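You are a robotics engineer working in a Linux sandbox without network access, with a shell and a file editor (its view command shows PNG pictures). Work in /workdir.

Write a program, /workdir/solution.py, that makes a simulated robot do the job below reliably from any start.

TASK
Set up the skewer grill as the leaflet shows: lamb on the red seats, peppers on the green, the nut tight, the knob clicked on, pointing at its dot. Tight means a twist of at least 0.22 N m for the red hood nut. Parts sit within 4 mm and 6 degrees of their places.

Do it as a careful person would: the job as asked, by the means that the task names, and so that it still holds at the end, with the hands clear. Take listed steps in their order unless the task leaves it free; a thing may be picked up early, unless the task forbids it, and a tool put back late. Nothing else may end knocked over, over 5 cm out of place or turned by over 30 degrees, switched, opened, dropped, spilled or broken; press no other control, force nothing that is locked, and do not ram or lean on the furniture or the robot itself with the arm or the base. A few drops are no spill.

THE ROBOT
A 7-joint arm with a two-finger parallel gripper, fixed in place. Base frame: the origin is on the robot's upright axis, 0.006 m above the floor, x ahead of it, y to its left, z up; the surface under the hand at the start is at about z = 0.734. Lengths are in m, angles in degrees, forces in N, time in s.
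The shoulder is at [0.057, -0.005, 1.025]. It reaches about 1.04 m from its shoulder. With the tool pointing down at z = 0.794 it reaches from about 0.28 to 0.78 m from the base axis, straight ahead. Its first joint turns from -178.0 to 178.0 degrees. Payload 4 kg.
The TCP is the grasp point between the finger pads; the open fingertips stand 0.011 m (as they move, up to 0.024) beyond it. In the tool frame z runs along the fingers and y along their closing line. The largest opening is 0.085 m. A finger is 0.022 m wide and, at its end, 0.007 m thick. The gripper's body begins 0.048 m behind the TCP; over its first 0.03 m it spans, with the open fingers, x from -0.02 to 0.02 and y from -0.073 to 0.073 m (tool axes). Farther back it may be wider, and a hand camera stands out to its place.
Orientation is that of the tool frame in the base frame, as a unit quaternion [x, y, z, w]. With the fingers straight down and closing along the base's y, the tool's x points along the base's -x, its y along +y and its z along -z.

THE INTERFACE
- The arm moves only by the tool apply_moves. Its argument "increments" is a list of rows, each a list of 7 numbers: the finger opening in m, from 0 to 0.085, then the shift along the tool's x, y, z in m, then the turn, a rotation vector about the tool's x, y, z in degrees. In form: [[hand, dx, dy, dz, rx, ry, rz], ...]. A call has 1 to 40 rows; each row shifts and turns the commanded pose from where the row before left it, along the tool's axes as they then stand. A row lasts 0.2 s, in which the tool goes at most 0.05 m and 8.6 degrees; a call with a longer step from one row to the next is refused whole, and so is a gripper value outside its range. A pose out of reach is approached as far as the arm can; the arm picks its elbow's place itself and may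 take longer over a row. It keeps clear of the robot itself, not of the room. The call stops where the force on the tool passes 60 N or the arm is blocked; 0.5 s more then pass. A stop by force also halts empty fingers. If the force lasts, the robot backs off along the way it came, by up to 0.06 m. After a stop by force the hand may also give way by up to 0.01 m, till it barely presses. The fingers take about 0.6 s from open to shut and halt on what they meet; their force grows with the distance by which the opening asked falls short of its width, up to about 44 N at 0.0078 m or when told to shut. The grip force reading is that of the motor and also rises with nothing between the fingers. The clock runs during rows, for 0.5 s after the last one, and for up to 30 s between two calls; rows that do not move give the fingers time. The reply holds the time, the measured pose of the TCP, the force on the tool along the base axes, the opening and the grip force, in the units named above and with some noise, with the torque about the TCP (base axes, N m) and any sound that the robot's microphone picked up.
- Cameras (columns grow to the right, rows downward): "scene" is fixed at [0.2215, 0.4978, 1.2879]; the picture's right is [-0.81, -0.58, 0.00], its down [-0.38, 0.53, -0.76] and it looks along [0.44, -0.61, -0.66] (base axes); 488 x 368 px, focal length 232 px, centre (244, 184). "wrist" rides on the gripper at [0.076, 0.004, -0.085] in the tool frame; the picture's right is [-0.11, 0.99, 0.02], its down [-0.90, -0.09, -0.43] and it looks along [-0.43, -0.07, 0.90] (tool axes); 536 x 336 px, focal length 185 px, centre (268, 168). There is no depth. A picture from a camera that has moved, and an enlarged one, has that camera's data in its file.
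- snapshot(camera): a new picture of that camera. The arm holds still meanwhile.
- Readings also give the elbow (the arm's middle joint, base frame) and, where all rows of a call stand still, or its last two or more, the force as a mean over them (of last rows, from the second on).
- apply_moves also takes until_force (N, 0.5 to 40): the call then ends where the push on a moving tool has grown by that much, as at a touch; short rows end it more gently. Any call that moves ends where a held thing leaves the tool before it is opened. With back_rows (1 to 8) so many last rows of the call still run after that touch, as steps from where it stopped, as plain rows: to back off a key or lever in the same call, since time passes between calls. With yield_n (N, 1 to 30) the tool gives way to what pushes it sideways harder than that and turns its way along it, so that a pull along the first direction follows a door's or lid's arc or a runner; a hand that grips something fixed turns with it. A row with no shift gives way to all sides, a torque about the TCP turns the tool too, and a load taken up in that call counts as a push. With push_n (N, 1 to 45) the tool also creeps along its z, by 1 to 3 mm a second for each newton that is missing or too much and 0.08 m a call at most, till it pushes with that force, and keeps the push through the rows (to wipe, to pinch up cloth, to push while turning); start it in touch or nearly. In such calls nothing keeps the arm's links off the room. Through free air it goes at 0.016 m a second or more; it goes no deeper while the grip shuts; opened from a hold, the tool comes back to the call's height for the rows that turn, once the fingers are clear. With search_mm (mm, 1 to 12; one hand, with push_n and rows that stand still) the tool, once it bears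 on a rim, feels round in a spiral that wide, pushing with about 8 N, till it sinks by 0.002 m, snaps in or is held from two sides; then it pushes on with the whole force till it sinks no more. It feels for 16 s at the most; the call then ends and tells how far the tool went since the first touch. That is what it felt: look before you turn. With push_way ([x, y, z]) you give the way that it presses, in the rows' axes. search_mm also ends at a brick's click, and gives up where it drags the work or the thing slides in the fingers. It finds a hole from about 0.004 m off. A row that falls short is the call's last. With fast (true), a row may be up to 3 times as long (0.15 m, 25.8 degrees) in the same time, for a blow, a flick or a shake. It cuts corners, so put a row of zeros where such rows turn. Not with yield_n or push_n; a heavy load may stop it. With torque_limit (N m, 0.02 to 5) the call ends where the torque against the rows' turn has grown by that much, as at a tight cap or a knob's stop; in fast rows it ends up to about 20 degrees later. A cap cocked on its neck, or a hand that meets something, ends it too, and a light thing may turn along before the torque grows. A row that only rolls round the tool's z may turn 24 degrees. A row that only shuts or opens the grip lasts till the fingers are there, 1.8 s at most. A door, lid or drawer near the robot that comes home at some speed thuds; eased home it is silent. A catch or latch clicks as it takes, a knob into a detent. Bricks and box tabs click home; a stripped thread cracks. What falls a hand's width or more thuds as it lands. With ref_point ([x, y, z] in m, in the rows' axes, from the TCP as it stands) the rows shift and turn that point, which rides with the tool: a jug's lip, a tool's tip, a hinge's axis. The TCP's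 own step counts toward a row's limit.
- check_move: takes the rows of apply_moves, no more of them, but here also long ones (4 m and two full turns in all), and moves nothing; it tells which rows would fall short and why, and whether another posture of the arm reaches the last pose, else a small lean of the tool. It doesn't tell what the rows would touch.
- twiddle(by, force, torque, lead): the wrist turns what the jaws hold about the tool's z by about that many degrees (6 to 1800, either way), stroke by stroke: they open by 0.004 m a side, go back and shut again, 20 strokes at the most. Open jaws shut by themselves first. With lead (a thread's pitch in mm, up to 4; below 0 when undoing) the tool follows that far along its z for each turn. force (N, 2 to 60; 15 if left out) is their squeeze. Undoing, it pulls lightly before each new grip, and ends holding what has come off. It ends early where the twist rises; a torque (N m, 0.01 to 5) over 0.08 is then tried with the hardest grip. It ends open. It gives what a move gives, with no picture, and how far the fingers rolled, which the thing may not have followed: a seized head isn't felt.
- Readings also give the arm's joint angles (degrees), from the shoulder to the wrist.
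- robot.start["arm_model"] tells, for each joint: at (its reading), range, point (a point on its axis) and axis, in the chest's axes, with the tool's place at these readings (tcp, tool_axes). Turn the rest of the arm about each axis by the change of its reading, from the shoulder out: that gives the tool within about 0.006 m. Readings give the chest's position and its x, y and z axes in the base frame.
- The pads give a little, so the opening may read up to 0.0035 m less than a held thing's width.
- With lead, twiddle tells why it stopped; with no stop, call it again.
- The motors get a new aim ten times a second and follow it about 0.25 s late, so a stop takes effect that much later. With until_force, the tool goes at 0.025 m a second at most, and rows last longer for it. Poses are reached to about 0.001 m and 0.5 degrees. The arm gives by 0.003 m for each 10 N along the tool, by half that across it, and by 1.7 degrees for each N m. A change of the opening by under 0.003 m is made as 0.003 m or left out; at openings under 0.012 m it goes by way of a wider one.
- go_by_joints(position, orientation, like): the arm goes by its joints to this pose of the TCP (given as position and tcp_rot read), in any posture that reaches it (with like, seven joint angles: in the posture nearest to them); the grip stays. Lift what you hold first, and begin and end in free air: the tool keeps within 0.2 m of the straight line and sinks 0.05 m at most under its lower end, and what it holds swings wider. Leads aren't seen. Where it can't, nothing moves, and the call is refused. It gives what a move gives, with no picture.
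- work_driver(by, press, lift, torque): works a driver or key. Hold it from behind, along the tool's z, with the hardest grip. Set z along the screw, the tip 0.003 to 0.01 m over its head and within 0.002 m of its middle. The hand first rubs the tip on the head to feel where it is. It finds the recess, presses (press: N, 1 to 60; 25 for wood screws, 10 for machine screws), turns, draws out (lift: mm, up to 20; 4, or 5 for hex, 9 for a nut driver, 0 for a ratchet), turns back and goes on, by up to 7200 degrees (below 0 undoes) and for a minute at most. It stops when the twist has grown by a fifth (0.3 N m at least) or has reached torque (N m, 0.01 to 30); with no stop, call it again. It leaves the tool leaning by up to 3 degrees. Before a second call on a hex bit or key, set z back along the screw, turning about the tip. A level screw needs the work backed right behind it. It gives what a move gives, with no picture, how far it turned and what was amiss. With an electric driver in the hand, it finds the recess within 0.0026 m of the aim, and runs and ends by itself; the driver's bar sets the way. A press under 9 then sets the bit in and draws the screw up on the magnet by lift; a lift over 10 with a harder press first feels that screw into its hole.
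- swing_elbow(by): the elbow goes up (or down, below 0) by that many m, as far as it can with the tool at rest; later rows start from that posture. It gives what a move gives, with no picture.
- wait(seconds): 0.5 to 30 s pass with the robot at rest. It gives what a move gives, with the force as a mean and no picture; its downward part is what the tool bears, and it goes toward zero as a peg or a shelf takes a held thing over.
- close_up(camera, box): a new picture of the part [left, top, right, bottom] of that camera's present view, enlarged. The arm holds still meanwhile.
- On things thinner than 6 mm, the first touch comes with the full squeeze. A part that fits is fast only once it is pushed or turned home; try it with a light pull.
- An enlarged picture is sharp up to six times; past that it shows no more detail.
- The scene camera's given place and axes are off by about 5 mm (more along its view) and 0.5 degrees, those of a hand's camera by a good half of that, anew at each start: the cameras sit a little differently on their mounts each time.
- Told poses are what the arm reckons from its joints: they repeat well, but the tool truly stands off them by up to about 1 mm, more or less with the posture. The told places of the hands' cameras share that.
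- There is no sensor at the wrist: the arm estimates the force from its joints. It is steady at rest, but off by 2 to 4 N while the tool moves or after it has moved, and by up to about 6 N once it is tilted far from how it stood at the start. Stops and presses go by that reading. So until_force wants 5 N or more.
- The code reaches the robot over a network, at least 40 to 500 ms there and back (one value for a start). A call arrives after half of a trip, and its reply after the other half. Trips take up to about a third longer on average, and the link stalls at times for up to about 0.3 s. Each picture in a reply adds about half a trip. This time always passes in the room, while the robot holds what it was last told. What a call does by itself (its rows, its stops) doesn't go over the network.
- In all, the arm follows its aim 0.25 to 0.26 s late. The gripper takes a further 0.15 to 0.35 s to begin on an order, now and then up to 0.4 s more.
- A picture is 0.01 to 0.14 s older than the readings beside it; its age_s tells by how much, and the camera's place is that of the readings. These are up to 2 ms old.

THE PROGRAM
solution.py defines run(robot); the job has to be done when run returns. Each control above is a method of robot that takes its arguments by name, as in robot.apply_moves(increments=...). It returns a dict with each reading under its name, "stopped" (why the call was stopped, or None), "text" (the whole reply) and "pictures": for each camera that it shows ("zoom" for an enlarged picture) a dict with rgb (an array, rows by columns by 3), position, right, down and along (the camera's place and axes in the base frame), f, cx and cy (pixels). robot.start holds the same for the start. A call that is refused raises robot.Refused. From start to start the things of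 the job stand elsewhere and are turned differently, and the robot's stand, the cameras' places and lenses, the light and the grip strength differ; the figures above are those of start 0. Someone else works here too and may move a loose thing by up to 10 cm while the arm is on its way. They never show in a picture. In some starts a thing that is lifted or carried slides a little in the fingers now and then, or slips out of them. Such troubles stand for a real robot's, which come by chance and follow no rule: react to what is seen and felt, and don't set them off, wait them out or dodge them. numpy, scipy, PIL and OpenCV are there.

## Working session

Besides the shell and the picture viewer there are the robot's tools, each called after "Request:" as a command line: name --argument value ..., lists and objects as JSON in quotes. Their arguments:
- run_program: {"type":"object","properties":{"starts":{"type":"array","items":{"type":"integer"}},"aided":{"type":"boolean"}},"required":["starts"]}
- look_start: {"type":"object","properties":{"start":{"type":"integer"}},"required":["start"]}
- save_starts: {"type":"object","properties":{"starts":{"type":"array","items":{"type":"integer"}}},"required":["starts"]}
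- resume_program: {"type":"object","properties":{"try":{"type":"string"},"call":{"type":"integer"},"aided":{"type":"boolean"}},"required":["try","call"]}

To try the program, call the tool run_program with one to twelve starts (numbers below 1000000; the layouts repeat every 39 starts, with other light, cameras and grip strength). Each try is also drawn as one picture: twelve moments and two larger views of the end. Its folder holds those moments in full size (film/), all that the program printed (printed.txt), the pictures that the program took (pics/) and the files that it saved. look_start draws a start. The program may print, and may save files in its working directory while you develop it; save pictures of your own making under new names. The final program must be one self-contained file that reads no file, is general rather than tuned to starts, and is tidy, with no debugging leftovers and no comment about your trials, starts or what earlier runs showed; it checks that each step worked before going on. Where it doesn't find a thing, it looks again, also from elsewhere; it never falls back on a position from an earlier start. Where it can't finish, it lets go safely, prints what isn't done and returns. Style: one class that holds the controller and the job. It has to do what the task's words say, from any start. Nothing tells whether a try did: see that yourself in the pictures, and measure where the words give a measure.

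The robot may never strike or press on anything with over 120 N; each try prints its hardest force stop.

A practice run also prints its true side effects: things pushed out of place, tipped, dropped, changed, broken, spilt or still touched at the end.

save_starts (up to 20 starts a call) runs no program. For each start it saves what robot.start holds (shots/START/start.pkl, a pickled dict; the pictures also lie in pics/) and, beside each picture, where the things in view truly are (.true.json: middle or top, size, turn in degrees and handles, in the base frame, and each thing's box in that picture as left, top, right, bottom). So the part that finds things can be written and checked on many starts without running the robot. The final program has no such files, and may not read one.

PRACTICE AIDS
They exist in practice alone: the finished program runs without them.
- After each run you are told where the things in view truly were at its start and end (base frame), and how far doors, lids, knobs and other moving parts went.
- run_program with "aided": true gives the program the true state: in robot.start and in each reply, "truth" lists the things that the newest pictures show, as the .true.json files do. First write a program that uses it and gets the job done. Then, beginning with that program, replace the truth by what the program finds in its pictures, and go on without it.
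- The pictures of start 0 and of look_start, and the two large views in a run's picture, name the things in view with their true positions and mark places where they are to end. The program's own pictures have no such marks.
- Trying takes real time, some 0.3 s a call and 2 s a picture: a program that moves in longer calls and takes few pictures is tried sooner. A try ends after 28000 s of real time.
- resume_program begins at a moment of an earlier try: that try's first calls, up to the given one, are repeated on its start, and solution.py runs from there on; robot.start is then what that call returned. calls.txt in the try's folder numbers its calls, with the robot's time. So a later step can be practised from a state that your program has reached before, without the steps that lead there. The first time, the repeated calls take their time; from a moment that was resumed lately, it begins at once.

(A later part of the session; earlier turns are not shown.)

Request:
run_program --starts '[81,82,83,100,106,129]'

```text
start 81: the program ran to its end; ended at 1558 s after 977 calls; force stops 0; side effects: none; picture: runs/039_start81/film.png
truly, at the start (base frame, m): skewer grill middle [0.48, 0.154, 0.866], turned -88.0 degrees; drip cup middle [0.381, 0.481, 0.773], turned 160.0 degrees; drip cup middle [0.366, 0.411, 0.773], turned -96.0 degrees; drip cup middle [0.381, 0.315, 0.773], turned 19.0 degrees; drip cup middle [0.495, 0.5, 0.773], turned -23.0 degrees; drip cup middle [0.453, 0.397, 0.773], turned 111.0 degrees; drip cup middle [0.461, 0.301, 0.773], turned 20.0 degrees; lamb skewer middle [0.693, 0.01, 0.767], turned 168.0 degrees; pepper skewer middle [0.719, -0.028, 0.764], turned -5.0 degrees; lamb skewer middle [0.624, -0.023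, 0.836], turned -95.0 degrees; pepper skewer middle [0.742, -0.181, 0.765], turned -155.0 degrees; lamb skewer middle [0.652, -0.068, 0.836], turned -44.0 degrees; pepper skewer middle [0.683, -0.203, 0.836], turned -79.0 degrees; heater guard middle [0.649, 0.535, 0.815], turned -150.0 degrees; grill hood middle [0.47, -0.193, 0.774], turned -88.0 degrees; red hood nut middle [0.608, 0.291, 0.768], turned -21.0 degrees
truly, at the end (base frame, m): skewer grill middle [0.48, 0.154, 0.866], turned -88.0 degrees; drip cup middle [0.565, 0.125, 0.805], turned 165.0 degrees; drip cup middle [0.449, 0.186, 0.805], turned 12.0 degrees; drip cup middle [0.509, 0.09, 0.805], turned -73.0 degrees; drip cup middle [0.45, 0.122, 0.805], turned 115.0 degrees; drip cup middle [0.564, 0.189, 0.805], turned 16.0 degrees; lamb skewer middle [0.448, 0.19, 0.871], turned 48.0 degrees; pepper skewer middle [0.448, 0.118, 0.871], turned -20.0 degrees; lamb skewer middle [0.507, 0.086, 0.871], turned 161.0 degrees; pepper skewer middle [0.564, 0.119, 0.871], turned 109.0 degrees; heater guard middle [0.507, 0.155, 0.857], turned 155.0 degrees; grill hood middle [0.507, 0.155, 0.958], turned -46.0 degrees; red hood nut middle [0.507, 0.155, 0.985], turned -40.0 degrees; orange timer knob middle [0.375, 0.152, 0.793], turned -90.0 degrees
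Mishap: the lamb skewer is not where it was.
Mishap: the hood slipped out of the fingers.
The grill is set up.

start 82: the program ran to its end; ended at 1252 s after 800 calls; force stops 0; side effects: none; picture: runs/039_start82/film.png
truly, at the start (base frame, m): skewer grill middle [0.557, 0.019, 0.857], turned -119.0 degrees; drip cup middle [0.482, 0.349, 0.774], turned 159.0 degrees; drip cup middle [0.478, 0.221, 0.774], turned 64.0 degrees; drip cup middle [0.569, 0.312, 0.774], turned -168.0 degrees; drip cup middle [0.663, 0.387, 0.763], turned -86.0 degrees; drip cup middle [0.585, 0.259, 0.774], turned -130.0 degrees; drip cup middle [0.558, 0.164, 0.774], turned -99.0 degrees; lamb skewer middle [0.597, -0.168, 0.829], turned -114.0 degrees; pepper skewer middle [0.563, -0.246, 0.829], turned -114.0 degrees; lamb skewer middle [0.662, -0.236, 0.764], turned -5.0 degrees; pepper skewer middle [0.527, -0.324, 0.829], turned -114.0 degrees; lamb skewer middle [0.546, -0.285, 0.829], turned -114.0 degrees; pepper skewer middle [0.628, -0.364, 0.765], turned 121.0 degrees; heater guard middle [0.798, 0.313, 0.81], turned -133.0 degrees; grill hood middle [0.385, -0.163, 0.772], turned 47.0 degrees; red hood nut middle [0.631, 0.233, 0.77], turned 129.0 degrees
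truly, at the end (base frame, m): skewer grill middle [0.558, 0.018, 0.857], turned -119.0 degrees; drip cup middle [0.551, -0.047, 0.801], turned 46.0 degrees; drip cup middle [0.519, 0.005, 0.801], turned -162.0 degrees; drip cup middle [0.549, 0.058, 0.801], turned 74.0 degrees; drip cup middle [0.611, -0.047, 0.801], turned -119.0 degrees; pepper skewer middle [0.522, 0.009, 0.862], turned -82.0 degrees; pepper skewer middle [0.613, -0.051, 0.862], turned -69.0 degrees; lamb skewer middle [0.546, -0.046, 0.862], turned -79.0 degrees; heater guard middle [0.581, 0.005, 0.849], turned 172.0 degrees; grill hood middle [0.579, 0.006, 0.942], turned 34.0 degrees; red hood nut middle [0.579, 0.006, 0.967], turned -72.0 degrees; orange timer knob middle [0.474, 0.065, 0.79], turned -119.0 degrees
The grill is set up.

start 83: the program ran to its end; ended at 1861 s after 1100 calls; force stops 0; side effects: none; picture: runs/039_start83/film.png
truly, at the start (base frame, m): skewer grill middle [0.471, 0.228, 0.856], turned -64.0 degrees; drip cup middle [0.356, 0.566, 0.775], turned 42.0 degrees; drip cup middle [0.334, 0.463, 0.77], turned -95.0 degrees; drip cup middle [0.413, 0.394, 0.775], turned 55.0 degrees; drip cup middle [0.452, 0.598, 0.775], turned -148.0 degrees; drip cup middle [0.455, 0.486, 0.775], turned 177.0 degrees; drip cup middle [0.496, 0.438, 0.775], turned -113.0 degrees; lamb skewer middle [0.641, 0.055, 0.829], turned -97.0 degrees; pepper skewer middle [0.57, -0.075, 0.775], turned 148.0 degrees; lamb skewer middle [0.635, 0.013, 0.829], turned -125.0 degrees; pepper skewer middle [0.679, -0.159, 0.764], turned -19.0 degrees; lamb skewer middle [0.761, 0.0, 0.764], turned -8.0 degrees; pepper skewer middle [0.706, -0.17, 0.765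], turned -27.0 degrees; heater guard middle [0.662, 0.546, 0.81], turned -143.0 degrees; grill hood middle [0.434, -0.11, 0.773], turned -69.0 degrees; red hood nut middle [0.658, 0.471, 0.76], turned -68.0 degrees
truly, at the end (base frame, m): skewer grill middle [0.471, 0.229, 0.856], turned -64.0 degrees; drip cup middle [0.433, 0.242, 0.801], turned 19.0 degrees; drip cup middle [0.459, 0.191, 0.801], turned -134.0 degrees; drip cup middle [0.467, 0.292, 0.801], turned 144.0 degrees; drip cup middle [0.527, 0.288, 0.801], turned -89.0 degrees; lamb skewer middle [0.527, 0.292, 0.861], turned -65.0 degrees; pepper skewer middle [0.466, 0.296, 0.861], turned -149.0 degrees; lamb skewer middle [0.432, 0.246, 0.861], turned -16.0 degrees; pepper skewer middle [0.459, 0.186, 0.861], turned 77.0 degrees; heater guard middle [0.494, 0.24, 0.848], turned -148.0 degrees; grill hood middle [0.493, 0.239, 0.94], turned 14.0 degrees; red hood nut middle [0.493, 0.239, 0.964], turned 50.0 degrees; orange timer knob middle [0.386, 0.187, 0.79], turned -64.0 degrees
Mishap: the guard did not go home.
Mishap: the pepper skewer is not where it was.
Mishap: the knob cannot be fitted as it is held.
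The grill is set up.

start 100: the program ran to its end; ended at 2218 s after 1423 calls; force stops 0; side effects: none; picture: runs/039_start100/film.png
truly, at the start (base frame, m): skewer grill middle [0.414, 0.137, 0.856], turned -86.0 degrees; drip cup middle [0.312, 0.45, 0.773], turned 126.0 degrees; drip cup middle [0.288, 0.399, 0.773], turned 176.0 degrees; drip cup middle [0.308, 0.258, 0.773], turned 107.0 degrees; drip cup middle [0.414, 0.461, 0.773], turned 135.0 degrees; drip cup middle [0.395, 0.39, 0.773], turned 66.0 degrees; drip cup middle [0.41, 0.299, 0.773], turned -45.0 degrees; lamb skewer middle [0.642, -0.01, 0.764], turned -167.0 degrees; pepper skewer middle [0.588, -0.127, 0.829], turned -81.0 degrees; lamb skewer middle [0.574, -0.043, 0.829], turned -81.0 degrees; pepper skewer middle [0.736, -0.122, 0.764], turned -35.0 degrees; lamb skewer middle [0.579, -0.081, 0.829], turned -59.0 degrees; pepper skewer middle [0.666, -0.247, 0.765], turned 143.0 degrees; heater guard middle [0.572, 0.523, 0.81], turned -92.0 degrees; grill hood middle [0.424, -0.126, 0.772], turned -52.0 degrees; red hood nut middle [0.587, 0.424, 0.759], turned -18.0 degrees
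truly, at the end (base frame, m): skewer grill middle [0.414, 0.136, 0.856], turned -86.0 degrees; drip cup middle [0.443, 0.078, 0.801], turned 62.0 degrees; drip cup middle [0.389, 0.106, 0.801], turned -3.0 degrees; drip cup middle [0.385, 0.165, 0.801], turned -146.0 degrees; drip cup middle [0.493, 0.11, 0.801], turned 123.0 degrees; drip cup middle [0.489, 0.17, 0.801], turned -35.0 degrees; pepper skewer middle [0.497, 0.109, 0.861], turned -47.0 degrees; lamb skewer middle [0.489, 0.175, 0.861], turned -53.0 degrees; pepper skewer middle [0.385, 0.103, 0.861], turned 74.0 degrees; lamb skewer middle [0.447, 0.078, 0.861], turned -25.0 degrees; heater guard middle [0.439, 0.138, 0.848], turned -93.0 degrees; grill hood middle [0.439, 0.137, 0.94], turned -29.0 degrees; red hood nut middle [0.439, 0.138, 0.965], turned -167.0 degrees; orange timer knob middle [0.319, 0.13, 0.79], turned -86.0 degrees
Mishap: the pepper skewer is not where it was.
Mishap: no knob can be gripped.
Mishap: no knob can be gripped.
The grill is set up.

start 106: the program ran to its end; ended at 1520 s after 968 calls; force stops 0; side effects: none; picture: runs/039_start106/film.png
truly, at the start (base frame, m): skewer grill middle [0.58, 0.073, 0.844], turned -86.0 degrees; drip cup middle [0.486, 0.416, 0.761], turned -71.0 degrees; drip cup middle [0.512, 0.313, 0.761], turned 154.0 degrees; drip cup middle [0.478, 0.257, 0.761], turned 48.0 degrees; drip cup middle [0.698, 0.23, 0.761], turned 19.0 degrees; drip cup middle [0.59, 0.322, 0.761], turned -49.0 degrees; drip cup middle [0.545, 0.226, 0.761], turned -85.0 degrees; lamb skewer middle [0.761, -0.107, 0.75], turned 25.0 degrees; pepper skewer middle [0.613, -0.255, 0.761], turned -25.0 degrees; lamb skewer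 middle [0.714, -0.153, 0.771], turned 155.0 degrees; pepper skewer middle [0.745, -0.275, 0.752], turned -34.0 degrees; lamb skewer middle [0.765, -0.18, 0.758], turned -13.0 degrees; pepper skewer middle [0.831, -0.31, 0.75], turned 168.0 degrees; heater guard middle [0.784, 0.349, 0.797], turned 23.0 degrees; grill hood middle [0.411, -0.201, 0.759], turned 177.0 degrees; red hood nut middle [0.671, 0.282, 0.756], turned -110.0 degrees
truly, at the end (base frame, m): skewer grill middle [0.58, 0.073, 0.844], turned -86.0 degrees; drip cup middle [0.555, 0.041, 0.788], turned -49.0 degrees; drip cup middle [0.61, 0.015, 0.788], turned 128.0 degrees; drip cup middle [0.551, 0.102, 0.788], turned -171.0 degrees; drip cup middle [0.659, 0.049, 0.788], turned 176.0 degrees; lamb skewer middle [0.551, 0.106, 0.848], turned -17.0 degrees; pepper skewer middle [0.553, 0.037, 0.848], turned 87.0 degrees; lamb skewer middle [0.606, 0.018, 0.848], turned 27.0 degrees; pepper skewer middle [0.656, 0.047, 0.848], turned -108.0 degrees; heater guard middle [0.605, 0.075, 0.835], turned 40.0 degrees; grill hood middle [0.606, 0.075, 0.928], turned -107.0 degrees; red hood nut middle [0.605, 0.075, 0.953], turned -166.0 degrees; orange timer knob middle [0.485, 0.067, 0.777], turned -85.0 degrees
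Mishap: the pepper skewer is not where it was.
The grill is set up.

start 129: the program ran to its end; ended at 1408 s after 926 calls; force stops 0; side effects: none; picture: runs/039_start129/film.png
truly, at the start (base frame, m): skewer grill middle [0.428, 0.075, 0.856], turned -69.0 degrees; drip cup middle [0.402, 0.238, 0.772], turned -104.0 degrees; drip cup middle [0.334, 0.325, 0.772], turned 87.0 degrees; drip cup middle [0.325, 0.249, 0.772], turned 170.0 degrees; drip cup middle [0.474, 0.402, 0.772], turned 24.0 degrees; drip cup middle [0.456, 0.311, 0.772], turned 26.0 degrees; drip cup middle [0.462, 0.23, 0.772], turned 77.0 degrees; lamb skewer middle [0.569, -0.083, 0.828], turned -78.0 degrees; pepper skewer middle [0.567, -0.215, 0.828], turned -65.0 degrees; lamb skewer middle [0.644, -0.12, 0.761], turned -27.0 degrees; pepper skewer middle [0.648, -0.252, 0.762], turned 3.0 degrees; lamb skewer middle [0.57, -0.17, 0.828], turned -89.0 degrees; pepper skewer middle [0.699, -0.275, 0.762], turned 141.0 degrees; heater guard middle [0.657, 0.387, 0.809], turned 136.0 degrees; grill hood middle [0.409, -0.149, 0.77], turned -167.0 degrees; red hood nut middle [0.573, 0.3, 0.767], turned 144.0 degrees
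truly, at the end (base frame, m): skewer grill middle [0.429, 0.075, 0.856], turned -69.0 degrees; drip cup middle [0.392, 0.094, 0.799], turned -148.0 degrees; drip cup middle [0.413, 0.037, 0.799], turned 47.0 degrees; drip cup middle [0.431, 0.141, 0.799], turned 115.0 degrees; drip cup middle [0.491, 0.131, 0.799], turned 35.0 degrees; lamb skewer middle [0.492, 0.135, 0.86], turned -68.0 degrees; lamb skewer middle [0.391, 0.098, 0.861], turned 2.0 degrees; pepper skewer middle [0.432, 0.145, 0.861], turned -90.0 degrees; pepper skewer middle [0.412, 0.032, 0.86], turned 87.0 degrees; heater guard middle [0.452, 0.084, 0.847], turned 102.0 degrees; grill hood middle [0.452, 0.084, 0.942], turned -100.0 degrees; red hood nut middle [0.452, 0.084, 0.967], turned 105.0 degrees; orange timer knob middle [0.338, 0.04, 0.788], turned -68.0 degrees
Mishap: the cup was not gripped.
Mishap: the pepper skewer slipped out of the fingers.
The grill is set up.
```

View /workdir/runs/039_start81/film.png

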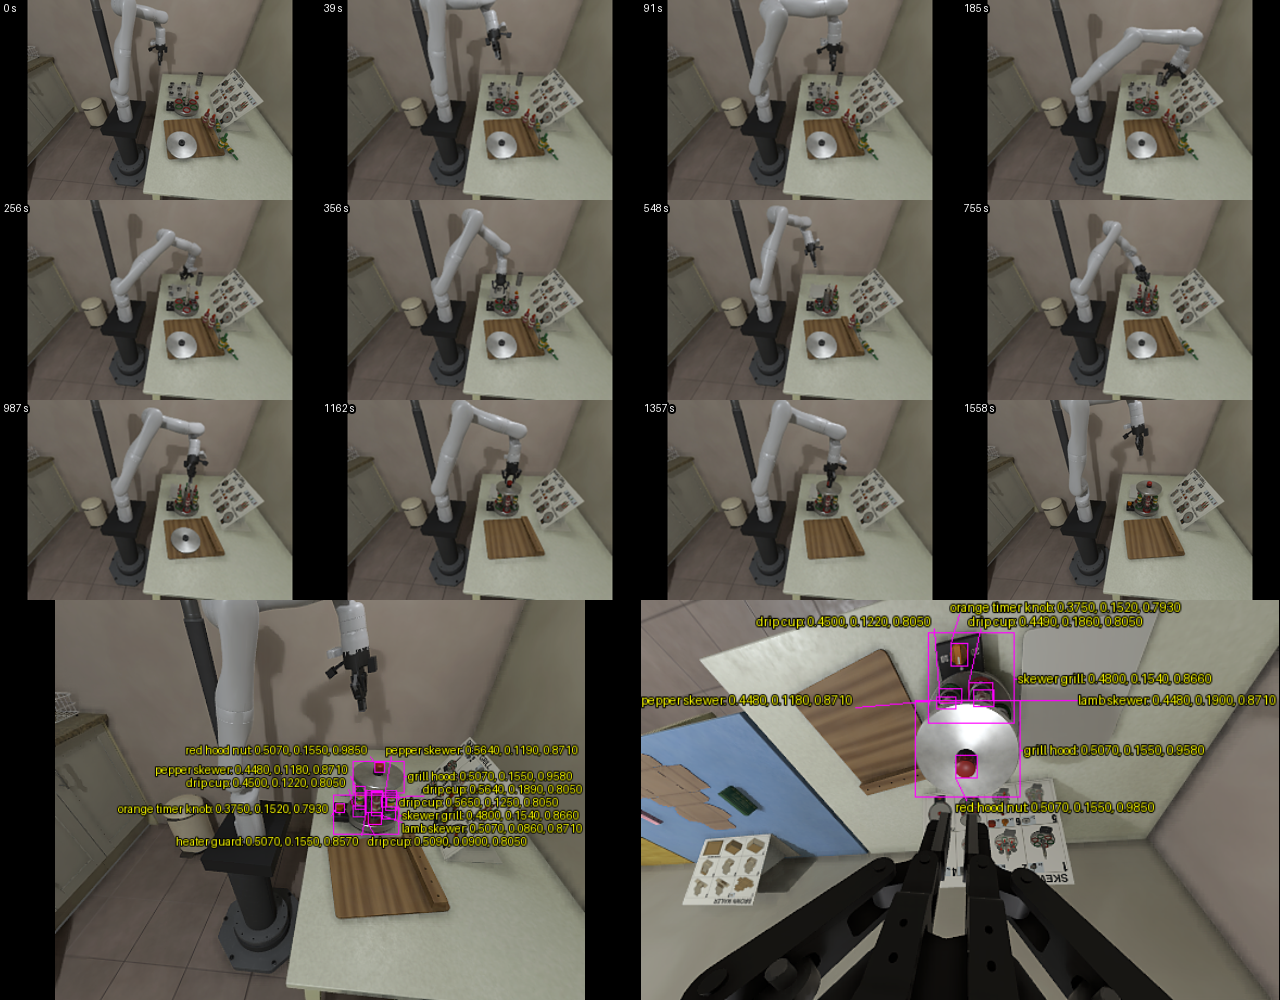

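```bash
cd /workdir && ls runs/039_start81 runs/039_start81/film && cat dev/cp.py
```

```text
runs/039_start81:
calls.txt
film
film.png
pics
printed.txt
solution.py

runs/039_start81/film:
00_0s.png
01_39s.png
02_91s.png
03_185s.png
04_256s.png
05_356s.png
06_548s.png
07_755s.png
08_987s.png
09_1162s.png
10_1357s.png
11_1558s.png
# contact sheet of the pictures of given calls of a release run: python dev/cp.py RUN call...
import sys,cv2,numpy as np,glob,os
run=sys.argv[1]; calls=[int(l.split()[0]) for l in open('runs/%s/calls.txt'%run) if 'close_up' in l]
fs=sorted(glob.glob('runs/%s/pics/*_zoom.png'%run),key=lambda f:int(os.path.basename(f).split('_')[0])); print(len(calls),len(fs),fs[:2],fs[-1])
ims=[]
for c in map(int,sys.argv[2:]):
    i=min(range(len(calls)),key=lambda i:abs(calls[i]-c)); im=cv2.resize(cv2.imread(fs[i]),(400,251),interpolation=cv2.INTER_AREA); cv2.putText(im,str(calls[i]),(4,16),0,.5,(0,255,255)); ims.append(im)
while len(ims)%4: ims.append(ims[0]*0)
cv2.imwrite('v/a.png',np.vstack([np.hstack(ims[i:i+4]) for i in range(0,len(ims),4)]))
```

```bash
cd /workdir && cat > dev/ends.py <<'E'
# end views of runs: python dev/ends.py RUN...
import sys,cv2,numpy as np
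ims=[]
for r in sys.argv[1:]:
    im=cv2.imread('runs/%s/film.png'%r)[600:]
    cv2.putText(im,r,(4,16),0,.5,(0,255,255)); ims.append(im)
cv2.imwrite('v/a.png',np.vstack(ims))
E
python dev/ends.py 039_start82 039_start83 039_start100 && cp v/a.png v/b.png && python dev/ends.py 039_start106 039_start129
```

```text
(no output)
```

View /workdir/v/b.png

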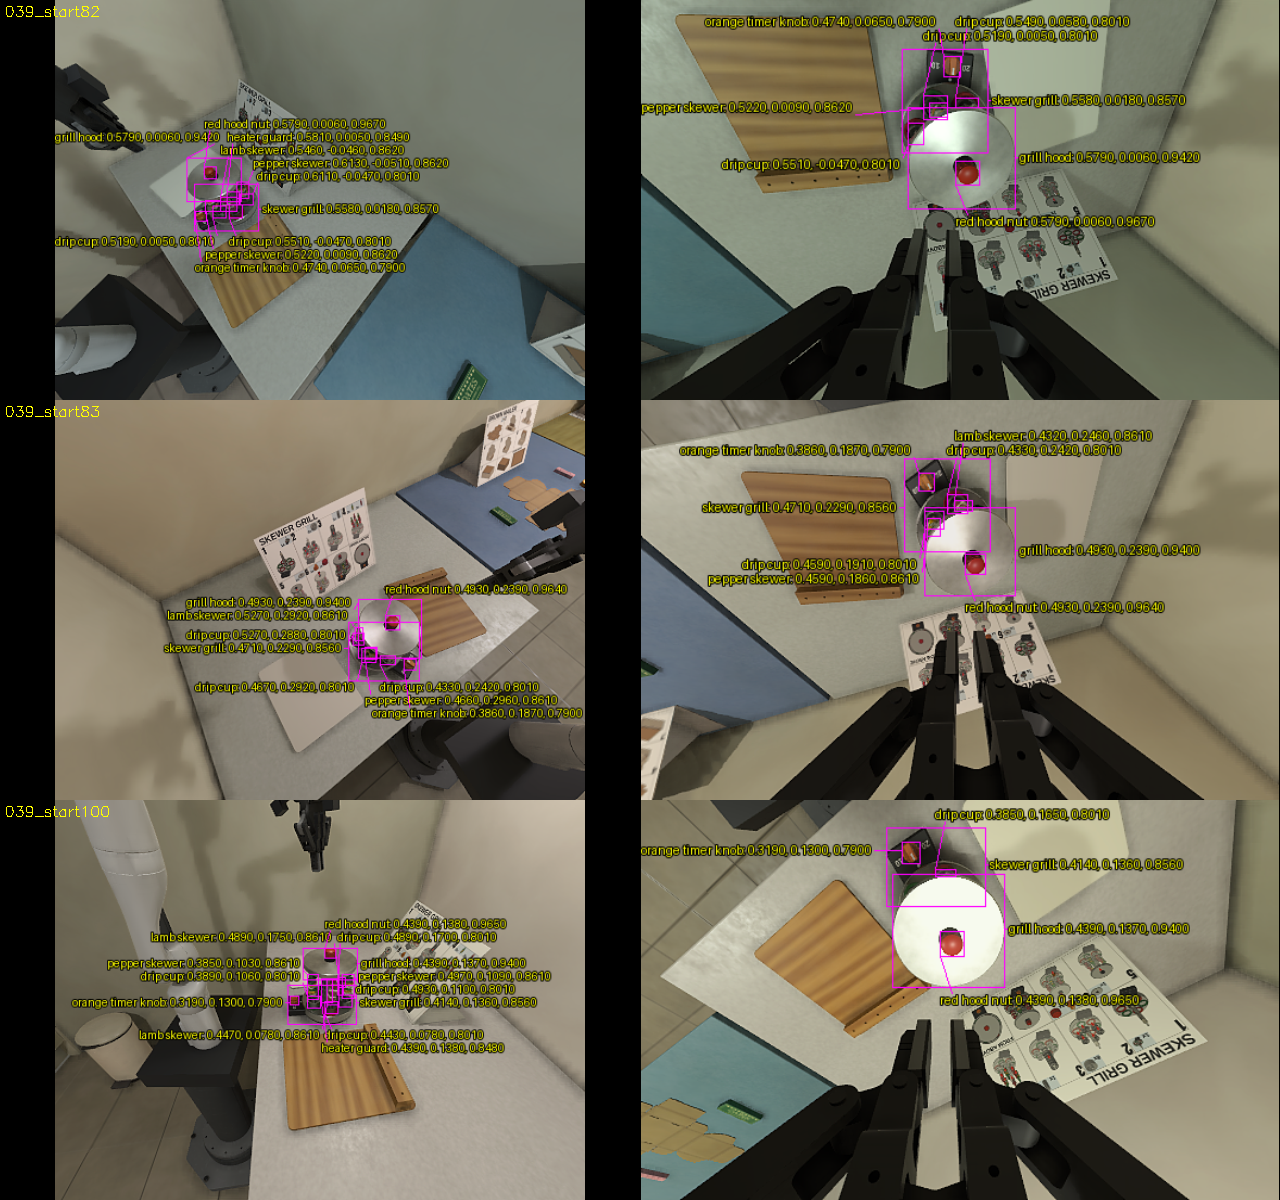

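View /workdir/v/a.png

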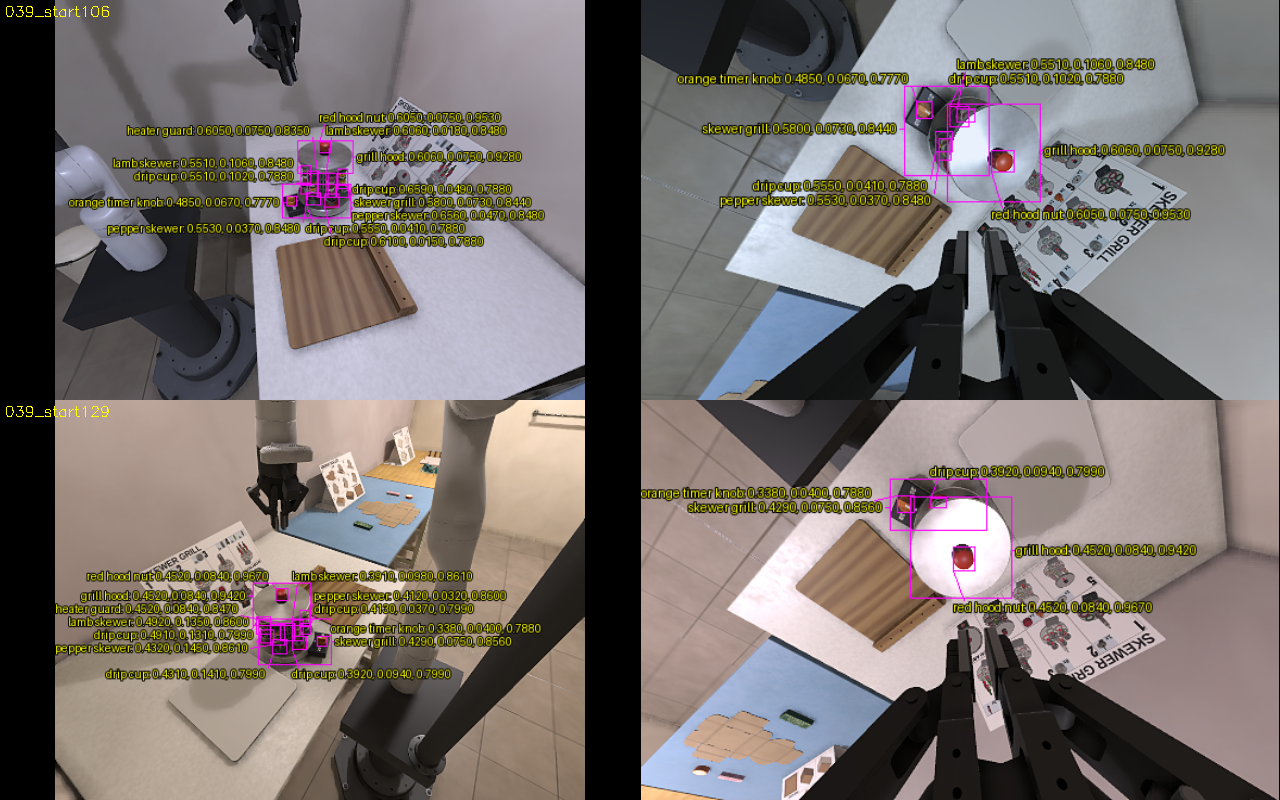

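Request:
run_program --starts '[84,85,109,111,113,115]'

```text
start 84: the program ran to its end; ended at 1376 s after 851 calls; force stops 0; side effects: none; picture: runs/040_start84/film.png
truly, at the start (base frame, m): skewer grill middle [0.416, 0.297, 0.859], turned -87.0 degrees; drip cup middle [0.314, 0.667, 0.767], turned -59.0 degrees; drip cup middle [0.352, 0.581, 0.767], turned -168.0 degrees; drip cup middle [0.299, 0.516, 0.767], turned -150.0 degrees; drip cup middle [0.398, 0.649, 0.767], turned -179.0 degrees; drip cup middle [0.412, 0.545, 0.767], turned 172.0 degrees; drip cup middle [0.379, 0.488, 0.767], turned 85.0 degrees; lamb skewer middle [0.583, 0.153, 0.829], turned -83.0 degrees; pepper skewer middle [0.599, 0.015, 0.829], turned -83.0 degrees; lamb skewer middle [0.588, 0.107, 0.829], turned -83.0 degrees; pepper skewer middle [0.656, 0.001, 0.759], turned -22.0 degrees; lamb skewer middle [0.593, 0.061, 0.829], turned -83.0 degrees; pepper skewer middle [0.68, -0.108, 0.758], turned 163.0 degrees; heater guard middle [0.613, 0.753, 0.768], turned 165.0 degrees; grill hood middle [0.424, -0.034, 0.767], turned 138.0 degrees; red hood nut middle [0.487, 0.497, 0.763], turned -140.0 degrees
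truly, at the end (base frame, m): skewer grill middle [0.416, 0.297, 0.859], turned -87.0 degrees; drip cup middle [0.388, 0.264, 0.798], turned -90.0 degrees; drip cup middle [0.385, 0.329, 0.798], turned -45.0 degrees; drip cup middle [0.441, 0.364, 0.798], turned -114.0 degrees; lamb skewer middle [0.449, 0.23, 0.864], turned -58.0 degrees; pepper skewer middle [0.438, 0.365, 0.864], turned 139.0 degrees; pepper skewer middle [0.384, 0.26, 0.864], turned 107.0 degrees; lamb skewer middle [0.386, 0.334, 0.864], turned -56.0 degrees; heater guard middle [0.444, 0.298, 0.85], turned -68.0 degrees; grill hood middle [0.443, 0.298, 0.951], turned 138.0 degrees; red hood nut middle [0.443, 0.298, 0.978], turned -106.0 degrees; orange timer knob middle [0.312, 0.292, 0.786], turned -87.0 degrees
The grill is set up.

start 85: the program ran to its end; ended at 1435 s after 938 calls; force stops 0; side effects: none; picture: runs/040_start85/film.png
truly, at the start (base frame, m): skewer grill middle [0.451, 0.196, 0.852], turned -101.0 degrees; drip cup middle [0.327, 0.531, 0.769], turned 8.0 degrees; drip cup middle [0.362, 0.432, 0.769], turned 88.0 degrees; drip cup middle [0.348, 0.368, 0.769], turned -55.0 degrees; drip cup middle [0.471, 0.562, 0.769], turned -47.0 degrees; drip cup middle [0.438, 0.442, 0.769], turned -80.0 degrees; drip cup middle [0.468, 0.368, 0.769], turned -53.0 degrees; lamb skewer middle [0.548, -0.131, 0.825], turned -119.0 degrees; pepper skewer middle [0.563, -0.003, 0.825], turned -96.0 degrees; lamb skewer middle [0.558, -0.045, 0.825], turned -96.0 degrees; pepper skewer middle [0.614, -0.186, 0.761], turned 5.0 degrees; lamb skewer middle [0.553, -0.087, 0.825], turned -96.0 degrees; pepper skewer middle [0.489, -0.253, 0.764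], turned 100.0 degrees; heater guard middle [0.562, 0.543, 0.816], turned 32.0 degrees; grill hood middle [0.329, -0.062, 0.768], turned 171.0 degrees; red hood nut middle [0.507, 0.44, 0.765], turned -55.0 degrees
truly, at the end (base frame, m): skewer grill middle [0.452, 0.196, 0.852], turned -101.0 degrees; drip cup middle [0.431, 0.23, 0.797], turned 101.0 degrees; drip cup middle [0.488, 0.249, 0.797], turned 88.0 degrees; drip cup middle [0.42, 0.171, 0.797], turned -43.0 degrees; pepper skewer middle [0.485, 0.251, 0.856], turned 120.0 degrees; lamb skewer middle [0.43, 0.234, 0.856], turned -74.0 degrees; pepper skewer middle [0.416, 0.172, 0.856], turned -78.0 degrees; heater guard middle [0.475, 0.192, 0.843], turned 58.0 degrees; grill hood middle [0.476, 0.192, 0.935], turned 159.0 degrees; red hood nut middle [0.476, 0.191, 0.96], turned -17.0 degrees; orange timer knob middle [0.359, 0.214, 0.786], turned -101.0 degrees
Mishap: the cup slipped out of the fingers.
The grill is set up.

start 109: the program ran to its end; ended at 1409 s after 864 calls; force stops 0; side effects: none; picture: runs/040_start109/film.png
truly, at the start (base frame, m): skewer grill middle [0.416, 0.113, 0.838], turned -107.0 degrees; drip cup middle [0.363, 0.437, 0.756], turned -165.0 degrees; drip cup middle [0.42, 0.33, 0.756], turned -70.0 degrees; drip cup middle [0.359, 0.257, 0.756], turned 158.0 degrees; drip cup middle [0.445, 0.45, 0.756], turned 114.0 degrees; drip cup middle [0.481, 0.368, 0.756], turned 157.0 degrees; drip cup middle [0.446, 0.253, 0.756], turned 168.0 degrees; lamb skewer middle [0.594, -0.089, 0.747], turned -178.0 degrees; pepper skewer middle [0.59, -0.234, 0.748], turned 10.0 degrees; lamb skewer middle [0.527, -0.136, 0.811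], turned -104.0 degrees; pepper skewer middle [0.513, -0.261, 0.811], turned -62.0 degrees; lamb skewer middle [0.523, -0.178, 0.811], turned -95.0 degrees; pepper skewer middle [0.581, -0.324, 0.747], turned -176.0 degrees; heater guard middle [0.648, 0.444, 0.793], turned -128.0 degrees; grill hood middle [0.372, -0.24, 0.755], turned 128.0 degrees; red hood nut middle [0.564, 0.341, 0.752], turned -23.0 degrees
truly, at the end (base frame, m): skewer grill middle [0.416, 0.113, 0.838], turned -107.0 degrees; drip cup middle [0.399, 0.15, 0.784], turned -97.0 degrees; drip cup middle [0.458, 0.164, 0.784], turned -14.0 degrees; drip cup middle [0.422, 0.05, 0.784], turned -64.0 degrees; drip cup middle [0.381, 0.092, 0.784], turned -38.0 degrees; lamb skewer middle [0.421, 0.045, 0.843], turned 144.0 degrees; pepper skewer middle [0.379, 0.089, 0.843], turned 79.0 degrees; pepper skewer middle [0.458, 0.168, 0.843], turned -11.0 degrees; lamb skewer middle [0.402, 0.154, 0.843], turned -65.0 degrees; heater guard middle [0.44, 0.107, 0.83], turned 175.0 degrees; grill hood middle [0.439, 0.107, 0.922], turned -122.0 degrees; red hood nut middle [0.439, 0.106, 0.946], turned 69.0 degrees; orange timer knob middle [0.325, 0.141, 0.773], turned -105.0 degrees
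Mishap: the lamb skewer is not where it was.
The grill is set up.

start 111: the program ran to its end; ended at 1641 s after 821 calls; force stops 0; side effects: none; picture: runs/040_start111/film.png
truly, at the start (base frame, m): skewer grill middle [0.482, 0.06, 0.855], turned -90.0 degrees; drip cup middle [0.401, 0.428, 0.761], turned -174.0 degrees; drip cup middle [0.383, 0.331, 0.761], turned -137.0 degrees; drip cup middle [0.375, 0.266, 0.761], turned -23.0 degrees; drip cup middle [0.493, 0.398, 0.761], turned -18.0 degrees; drip cup middle [0.451, 0.315, 0.761], turned 168.0 degrees; drip cup middle [0.456, 0.221, 0.761], turned -138.0 degrees; lamb skewer middle [0.616, -0.141, 0.824], turned -102.0 degrees; pepper skewer middle [0.585, -0.283, 0.824], turned -102.0 degrees; lamb skewer middle [0.605, -0.192, 0.824], turned -116.0 degrees; pepper skewer middle [0.575, -0.329, 0.824], turned -102.0 degrees; lamb skewer middle [0.518, -0.207, 0.762], turned 169.0 degrees; pepper skewer middle [0.686, -0.373, 0.753], turned -58.0 degrees; heater guard middle [0.681, 0.303, 0.803], turned 36.0 degrees; grill hood middle [0.373, -0.272, 0.761], turned 2.0 degrees; red hood nut middle [0.563, 0.309, 0.757], turned 17.0 degrees
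truly, at the end (base frame, m): skewer grill middle [0.483, 0.059, 0.855], turned -90.0 degrees; drip cup middle [0.453, 0.027, 0.793], turned 52.0 degrees; drip cup middle [0.453, 0.094, 0.793], turned 109.0 degrees; drip cup middle [0.511, 0.125, 0.793], turned 44.0 degrees; pepper skewer middle [0.51, 0.129, 0.86], turned 126.0 degrees; lamb skewer middle [0.569, 0.097, 0.86], turned -60.0 degrees; lamb skewer middle [0.452, 0.089, 0.86], turned 140.0 degrees; pepper skewer middle [0.452, 0.023, 0.86], turned -18.0 degrees; heater guard middle [0.51, 0.06, 0.845], turned 37.0 degrees; grill hood middle [0.509, 0.059, 0.948], turned 30.0 degrees; red hood nut middle [0.51, 0.059, 0.975], turned 139.0 degrees; orange timer knob middle [0.377, 0.06, 0.781], turned -90.0 degrees
The grill is set up.

start 113: the program ran to its end; ended at 1408 s after 915 calls; force stops 0; side effects: none; picture: runs/040_start113/film.png
truly, at the start (base frame, m): skewer grill middle [0.582, 0.161, 0.868], turned -101.0 degrees; drip cup middle [0.354, 0.489, 0.771], turned 125.0 degrees; drip cup middle [0.41, 0.415, 0.775], turned 127.0 degrees; drip cup middle [0.434, 0.325, 0.775], turned 121.0 degrees; drip cup middle [0.452, 0.512, 0.775], turned 130.0 degrees; drip cup middle [0.495, 0.445, 0.775], turned -103.0 degrees; drip cup middle [0.504, 0.348, 0.775], turned -176.0 degrees; lamb skewer middle [0.684, -0.007, 0.838], turned -104.0 degrees; pepper skewer middle [0.691, -0.154, 0.838], turned -87.0 degrees; lamb skewer middle [0.737, -0.041, 0.765], turned -173.0 degrees; pepper skewer middle [0.64, -0.227, 0.777], turned 179.0 degrees; lamb skewer middle [0.685, -0.056, 0.806], turned -51.0 degrees; pepper skewer middle [0.755, -0.243, 0.767],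 turned 174.0 degrees; heater guard middle [0.611, 0.618, 0.776], turned -174.0 degrees; grill hood middle [0.472, -0.136, 0.775], turned 30.0 degrees; red hood nut middle [0.563, 0.364, 0.77], turned 41.0 degrees
truly, at the end (base frame, m): skewer grill middle [0.583, 0.161, 0.868], turned -100.0 degrees; drip cup middle [0.548, 0.133, 0.807], turned 27.0 degrees; drip cup middle [0.66, 0.112, 0.807], turned 13.0 degrees; drip cup middle [0.559, 0.199, 0.807], turned -95.0 degrees; drip cup middle [0.597, 0.092, 0.807], turned -170.0 degrees; lamb skewer middle [0.677, 0.179, 0.873], turned -71.0 degrees; pepper skewer middle [0.658, 0.109, 0.873], turned -57.0 degrees; lamb skewer middle [0.555, 0.202, 0.873], turned 26.0 degrees; lamb skewer middle [0.595, 0.087, 0.873], turned 91.0 degrees; pepper skewer middle [0.546, 0.138, 0.873], turned -31.0 degrees; heater guard middle [0.609, 0.156, 0.859], turned -111.0 degrees; grill hood middle [0.609, 0.156, 0.961], turned 109.0 degrees; red hood nut middle [0.61, 0.156, 0.988], turned -166.0 degrees; orange timer knob middle [0.479, 0.18, 0.795], turned -99.0 degrees
The grill is set up.

start 115: the program ran to its end; ended at 1952 s after 1204 calls; force stops 0; side effects: none; picture: runs/040_start115/film.png
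truly, at the start (base frame, m): skewer grill middle [0.609, -0.006, 0.861], turned -111.0 degrees; drip cup middle [0.489, 0.378, 0.757], turned -48.0 degrees; drip cup middle [0.479, 0.297, 0.767], turned -125.0 degrees; drip cup middle [0.501, 0.135, 0.767], turned 33.0 degrees; drip cup middle [0.517, 0.328, 0.767], turned 114.0 degrees; drip cup middle [0.569, 0.239, 0.767], turned 57.0 degrees; drip cup middle [0.632, 0.146, 0.767], turned -24.0 degrees; lamb skewer middle [0.741, -0.122, 0.756], turned -11.0 degrees; pepper skewer middle [0.712, -0.311, 0.758], turned 26.0 degrees; lamb skewer middle [0.646, -0.216, 0.83], turned -97.0 degrees; pepper skewer middle [0.698, -0.373, 0.759], turned 177.0 degrees; lamb skewer middle [0.751, -0.203, 0.757], turned -17.0 degrees; pepper skewer middle [0.549, -0.422, 0.769], turned 46.0 degrees; heater guard middle [0.639, 0.327, 0.82], turned 148.0 degrees; grill hood middle [0.458, -0.253, 0.767], turned 9.0 degrees; red hood nut middle [0.758, 0.222, 0.752], turned -117.0 degrees
truly, at the end (base frame, m): skewer grill middle [0.609, -0.006, 0.861], turned -111.0 degrees; drip cup middle [0.611, -0.078, 0.799], turned 152.0 degrees; drip cup middle [0.592, 0.037, 0.799], turned -99.0 degrees; drip cup middle [0.569, -0.025, 0.799], turned 155.0 degrees; drip cup middle [0.678, -0.068, 0.799], turned -74.0 degrees; lamb skewer middle [0.591, 0.041, 0.867], turned 122.0 degrees; pepper skewer middle [0.568, -0.024, 0.867], turned 0.0 degrees; lamb skewer middle [0.608, -0.08, 0.867], turned 9.0 degrees; pepper skewer middle [0.675, -0.07, 0.867], turned 35.0 degrees; heater guard middle [0.635, -0.015, 0.852], turned 106.0 degrees; grill hood middle [0.635, -0.015, 0.956], turned -5.0 degrees; red hood nut middle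 [0.635, -0.016, 0.984], turned 87.0 degrees; orange timer knob middle [0.509, 0.033, 0.787], turned -112.0 degrees
Mishap: the lamb skewer is not where it was.
Mishap: the lamb skewer slipped out of the fingers.
Mishap: the pepper skewer is not where it was.
The grill is set up.
```

```bash
cd /workdir && python dev/ends.py 040_start84 040_start85 040_start109 && cp v/a.png v/b.png && python dev/ends.py 040_start111 040_start113 040_start115
```

```text
(no output)
```

View /workdir/v/b.png

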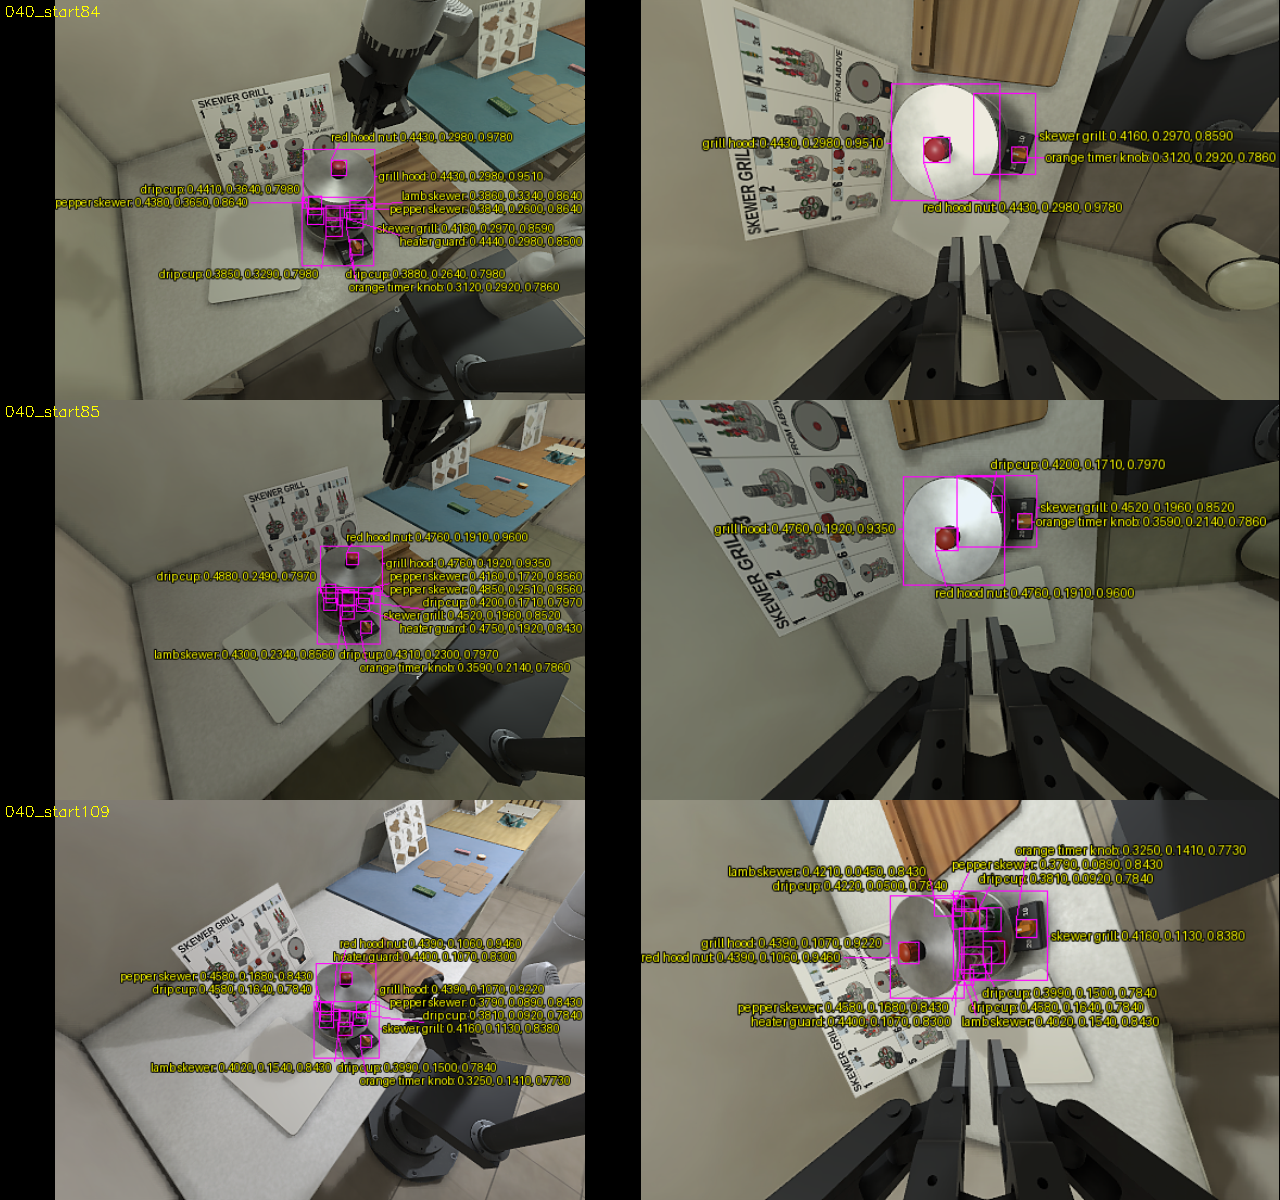

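View /workdir/v/a.png

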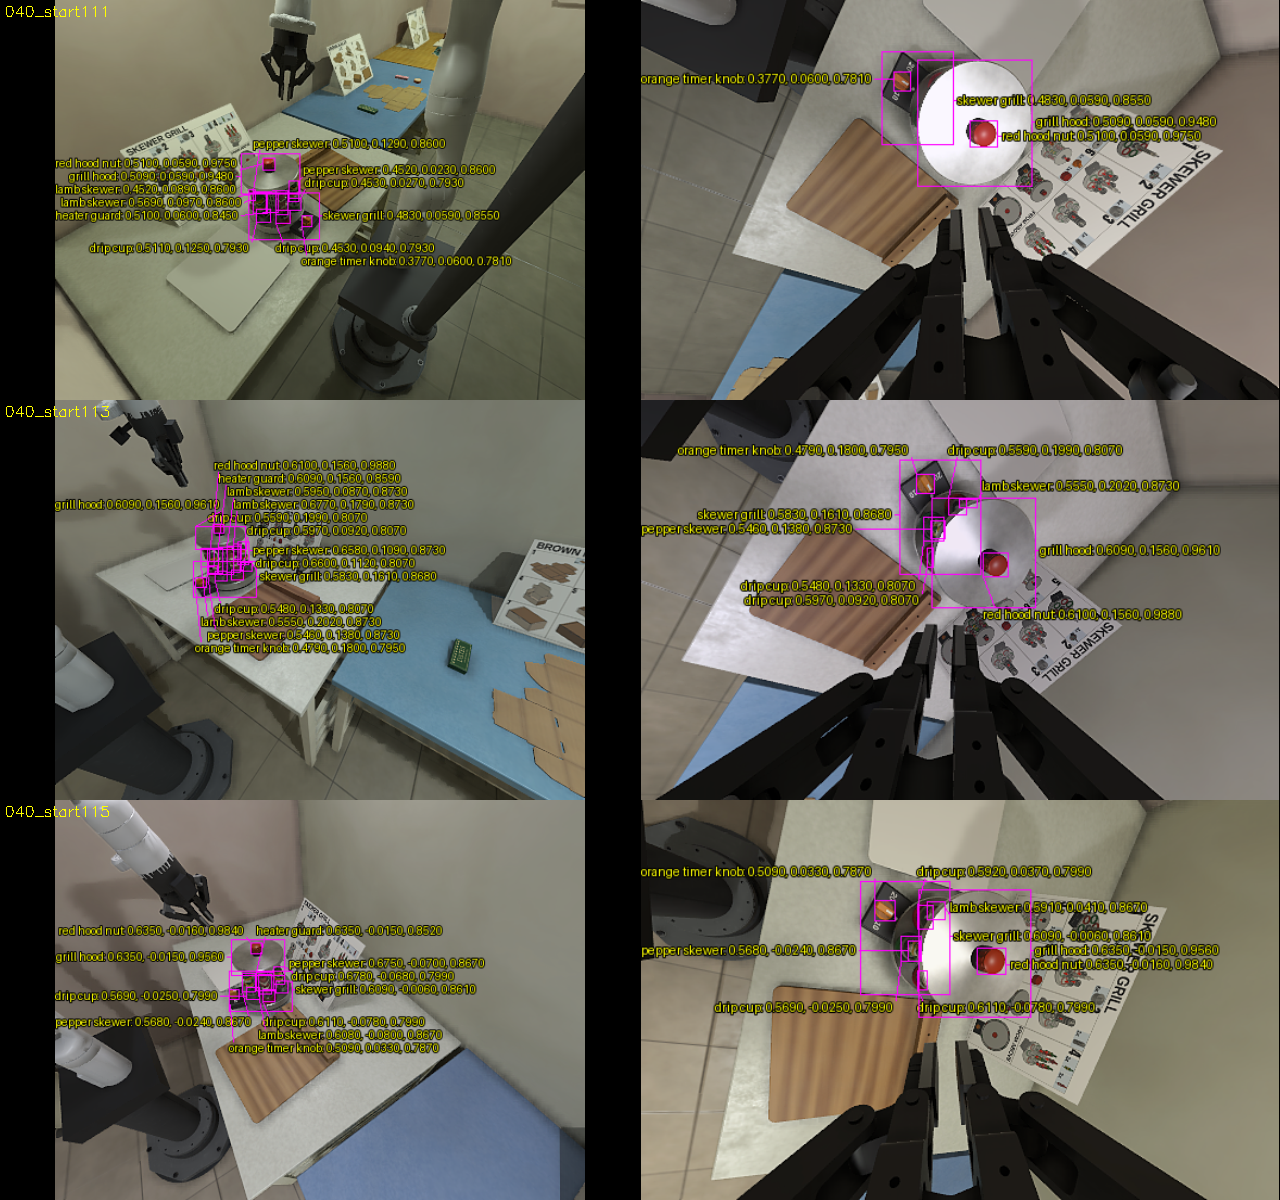

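```bash
cd /workdir && cmp solution.py runs/040_start84/solution.py && cmp solution.py runs/039_start81/solution.py && tail -75 runs/040_start84/calls.txt | cut -c1-200; ls; ls src dev; wc -l src/*.py
```

```text
775 1233.3 s apply_moves
776 1234.4 s wait
777 1234.5 s close_up
778 1237.4 s go_by_joints
779 1238.6 s wait
780 1238.7 s close_up
781 1238.9 s close_up
782 1248.0 s go_by_joints
783 1249.2 s wait
784 1249.3 s close_up
785 1249.5 s close_up
786 1253.6 s go_by_joints
787 1254.7 s wait
788 1254.9 s close_up
789 1255.1 s close_up
790 1271.4 s go_by_joints
791 1272.7 s apply_moves
792 1273.6 s apply_moves
793 1275.7 s apply_moves
794 1277.7 s apply_moves
795 1279.0 s apply_moves
796 1279.8 s apply_moves
797 1281.0 s apply_moves
798 1282.7 s apply_moves
799 1283.8 s wait
800 1286.4 s go_by_joints
801 1287.5 s wait
802 1287.7 s close_up
803 1287.8 s close_up
804 1299.3 s go_by_joints
805 1300.5 s wait
806 1300.6 s close_up
807 1300.8 s close_up
808 1306.0 s go_by_joints
809 1307.2 s wait
810 1307.3 s close_up
811 1307.5 s close_up
812 1323.3 s go_by_joints
813 1324.7 s apply_moves
814 1325.9 s apply_moves
815 1327.8 s apply_moves
816 1329.6 s apply_moves
817 1331.5 s apply_moves
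818 1333.3 s apply_moves
819 1334.5 s apply_moves
820 1335.9 s apply_moves
821 1338.1 s apply_moves
822 1339.2 s wait
823 1341.6 s go_by_joints
824 1346.4 s go_by_joints
825 1347.5 s wait
826 1347.7 s close_up
827 1347.9 s close_up
828 1348.1 s close_up
829 1348.3 s close_up
830 1354.9 s go_by_joints
831 1356.0 s wait
832 1356.2 s close_up
833 1356.4 s close_up
834 1356.6 s close_up
835 1356.8 s close_up
836 1359.7 s go_by_joints
837 1360.8 s wait
838 1361.0 s close_up
839 1361.2 s close_up
840 1361.4 s close_up
841 1361.6 s close_up
842 1364.4 s go_by_joints
843 1365.5 s wait
844 1365.7 s close_up
845 1365.9 s close_up
846 1366.1 s close_up
847 1366.3 s close_up
848 1374.9 s go_by_joints
849 1376.0 s wait
__pycache__
base.py
dev
dv.sh
final.py
lg
main.py
mk.sh
pics
runs
shots
solution.py
src
start0
tools.py
tx
v
dev:
_s.py
cal.pkl
cal2.pkl
common.py
cp.py
draw.py
drop.py
ed.py
ends.py
flip.py
g65.py
go.py
holds.py
k90.py
knobs.pkl
leaf.py
m2.py
m3.py
m4.py
m5.py
m6.py
m_grill.py
mkcal.py
mkpts.py
nk.py
nutx.py
p2.py
pts.py
pts0.pkl
pts1.pkl
r90.py
resurvey.py
rv.py
slips.py
survey.py
t_all.py
t_end.py
t_ik.py
t_k.py
t_knob.py
t_nut.py
t_nut2.py
t_nut3.py
t_nut4.py
t_sk.py
t_tray.py
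touches.py
trace.py
truth.py
tw.py
v1.py
v2.py
v3.py
v4.py
v5.py
v6.py
v7.py
x1.py
x2.py

src:
00_head.py
10_geometry.py
20_pictures.py
30_shapes.py
35_parts.py
40_fit.py
45_search.py
50_arm.py
60_survey.py
65_plan.py
70_job.py
    38 src/00_head.py
   250 src/10_geometry.py
   118 src/20_pictures.py
    89 src/30_shapes.py
   177 src/35_parts.py
    97 src/40_fit.py
   420 src/45_search.py
   314 src/50_arm.py
   191 src/60_survey.py
   122 src/65_plan.py
   366 src/70_job.py
  2182 total
```

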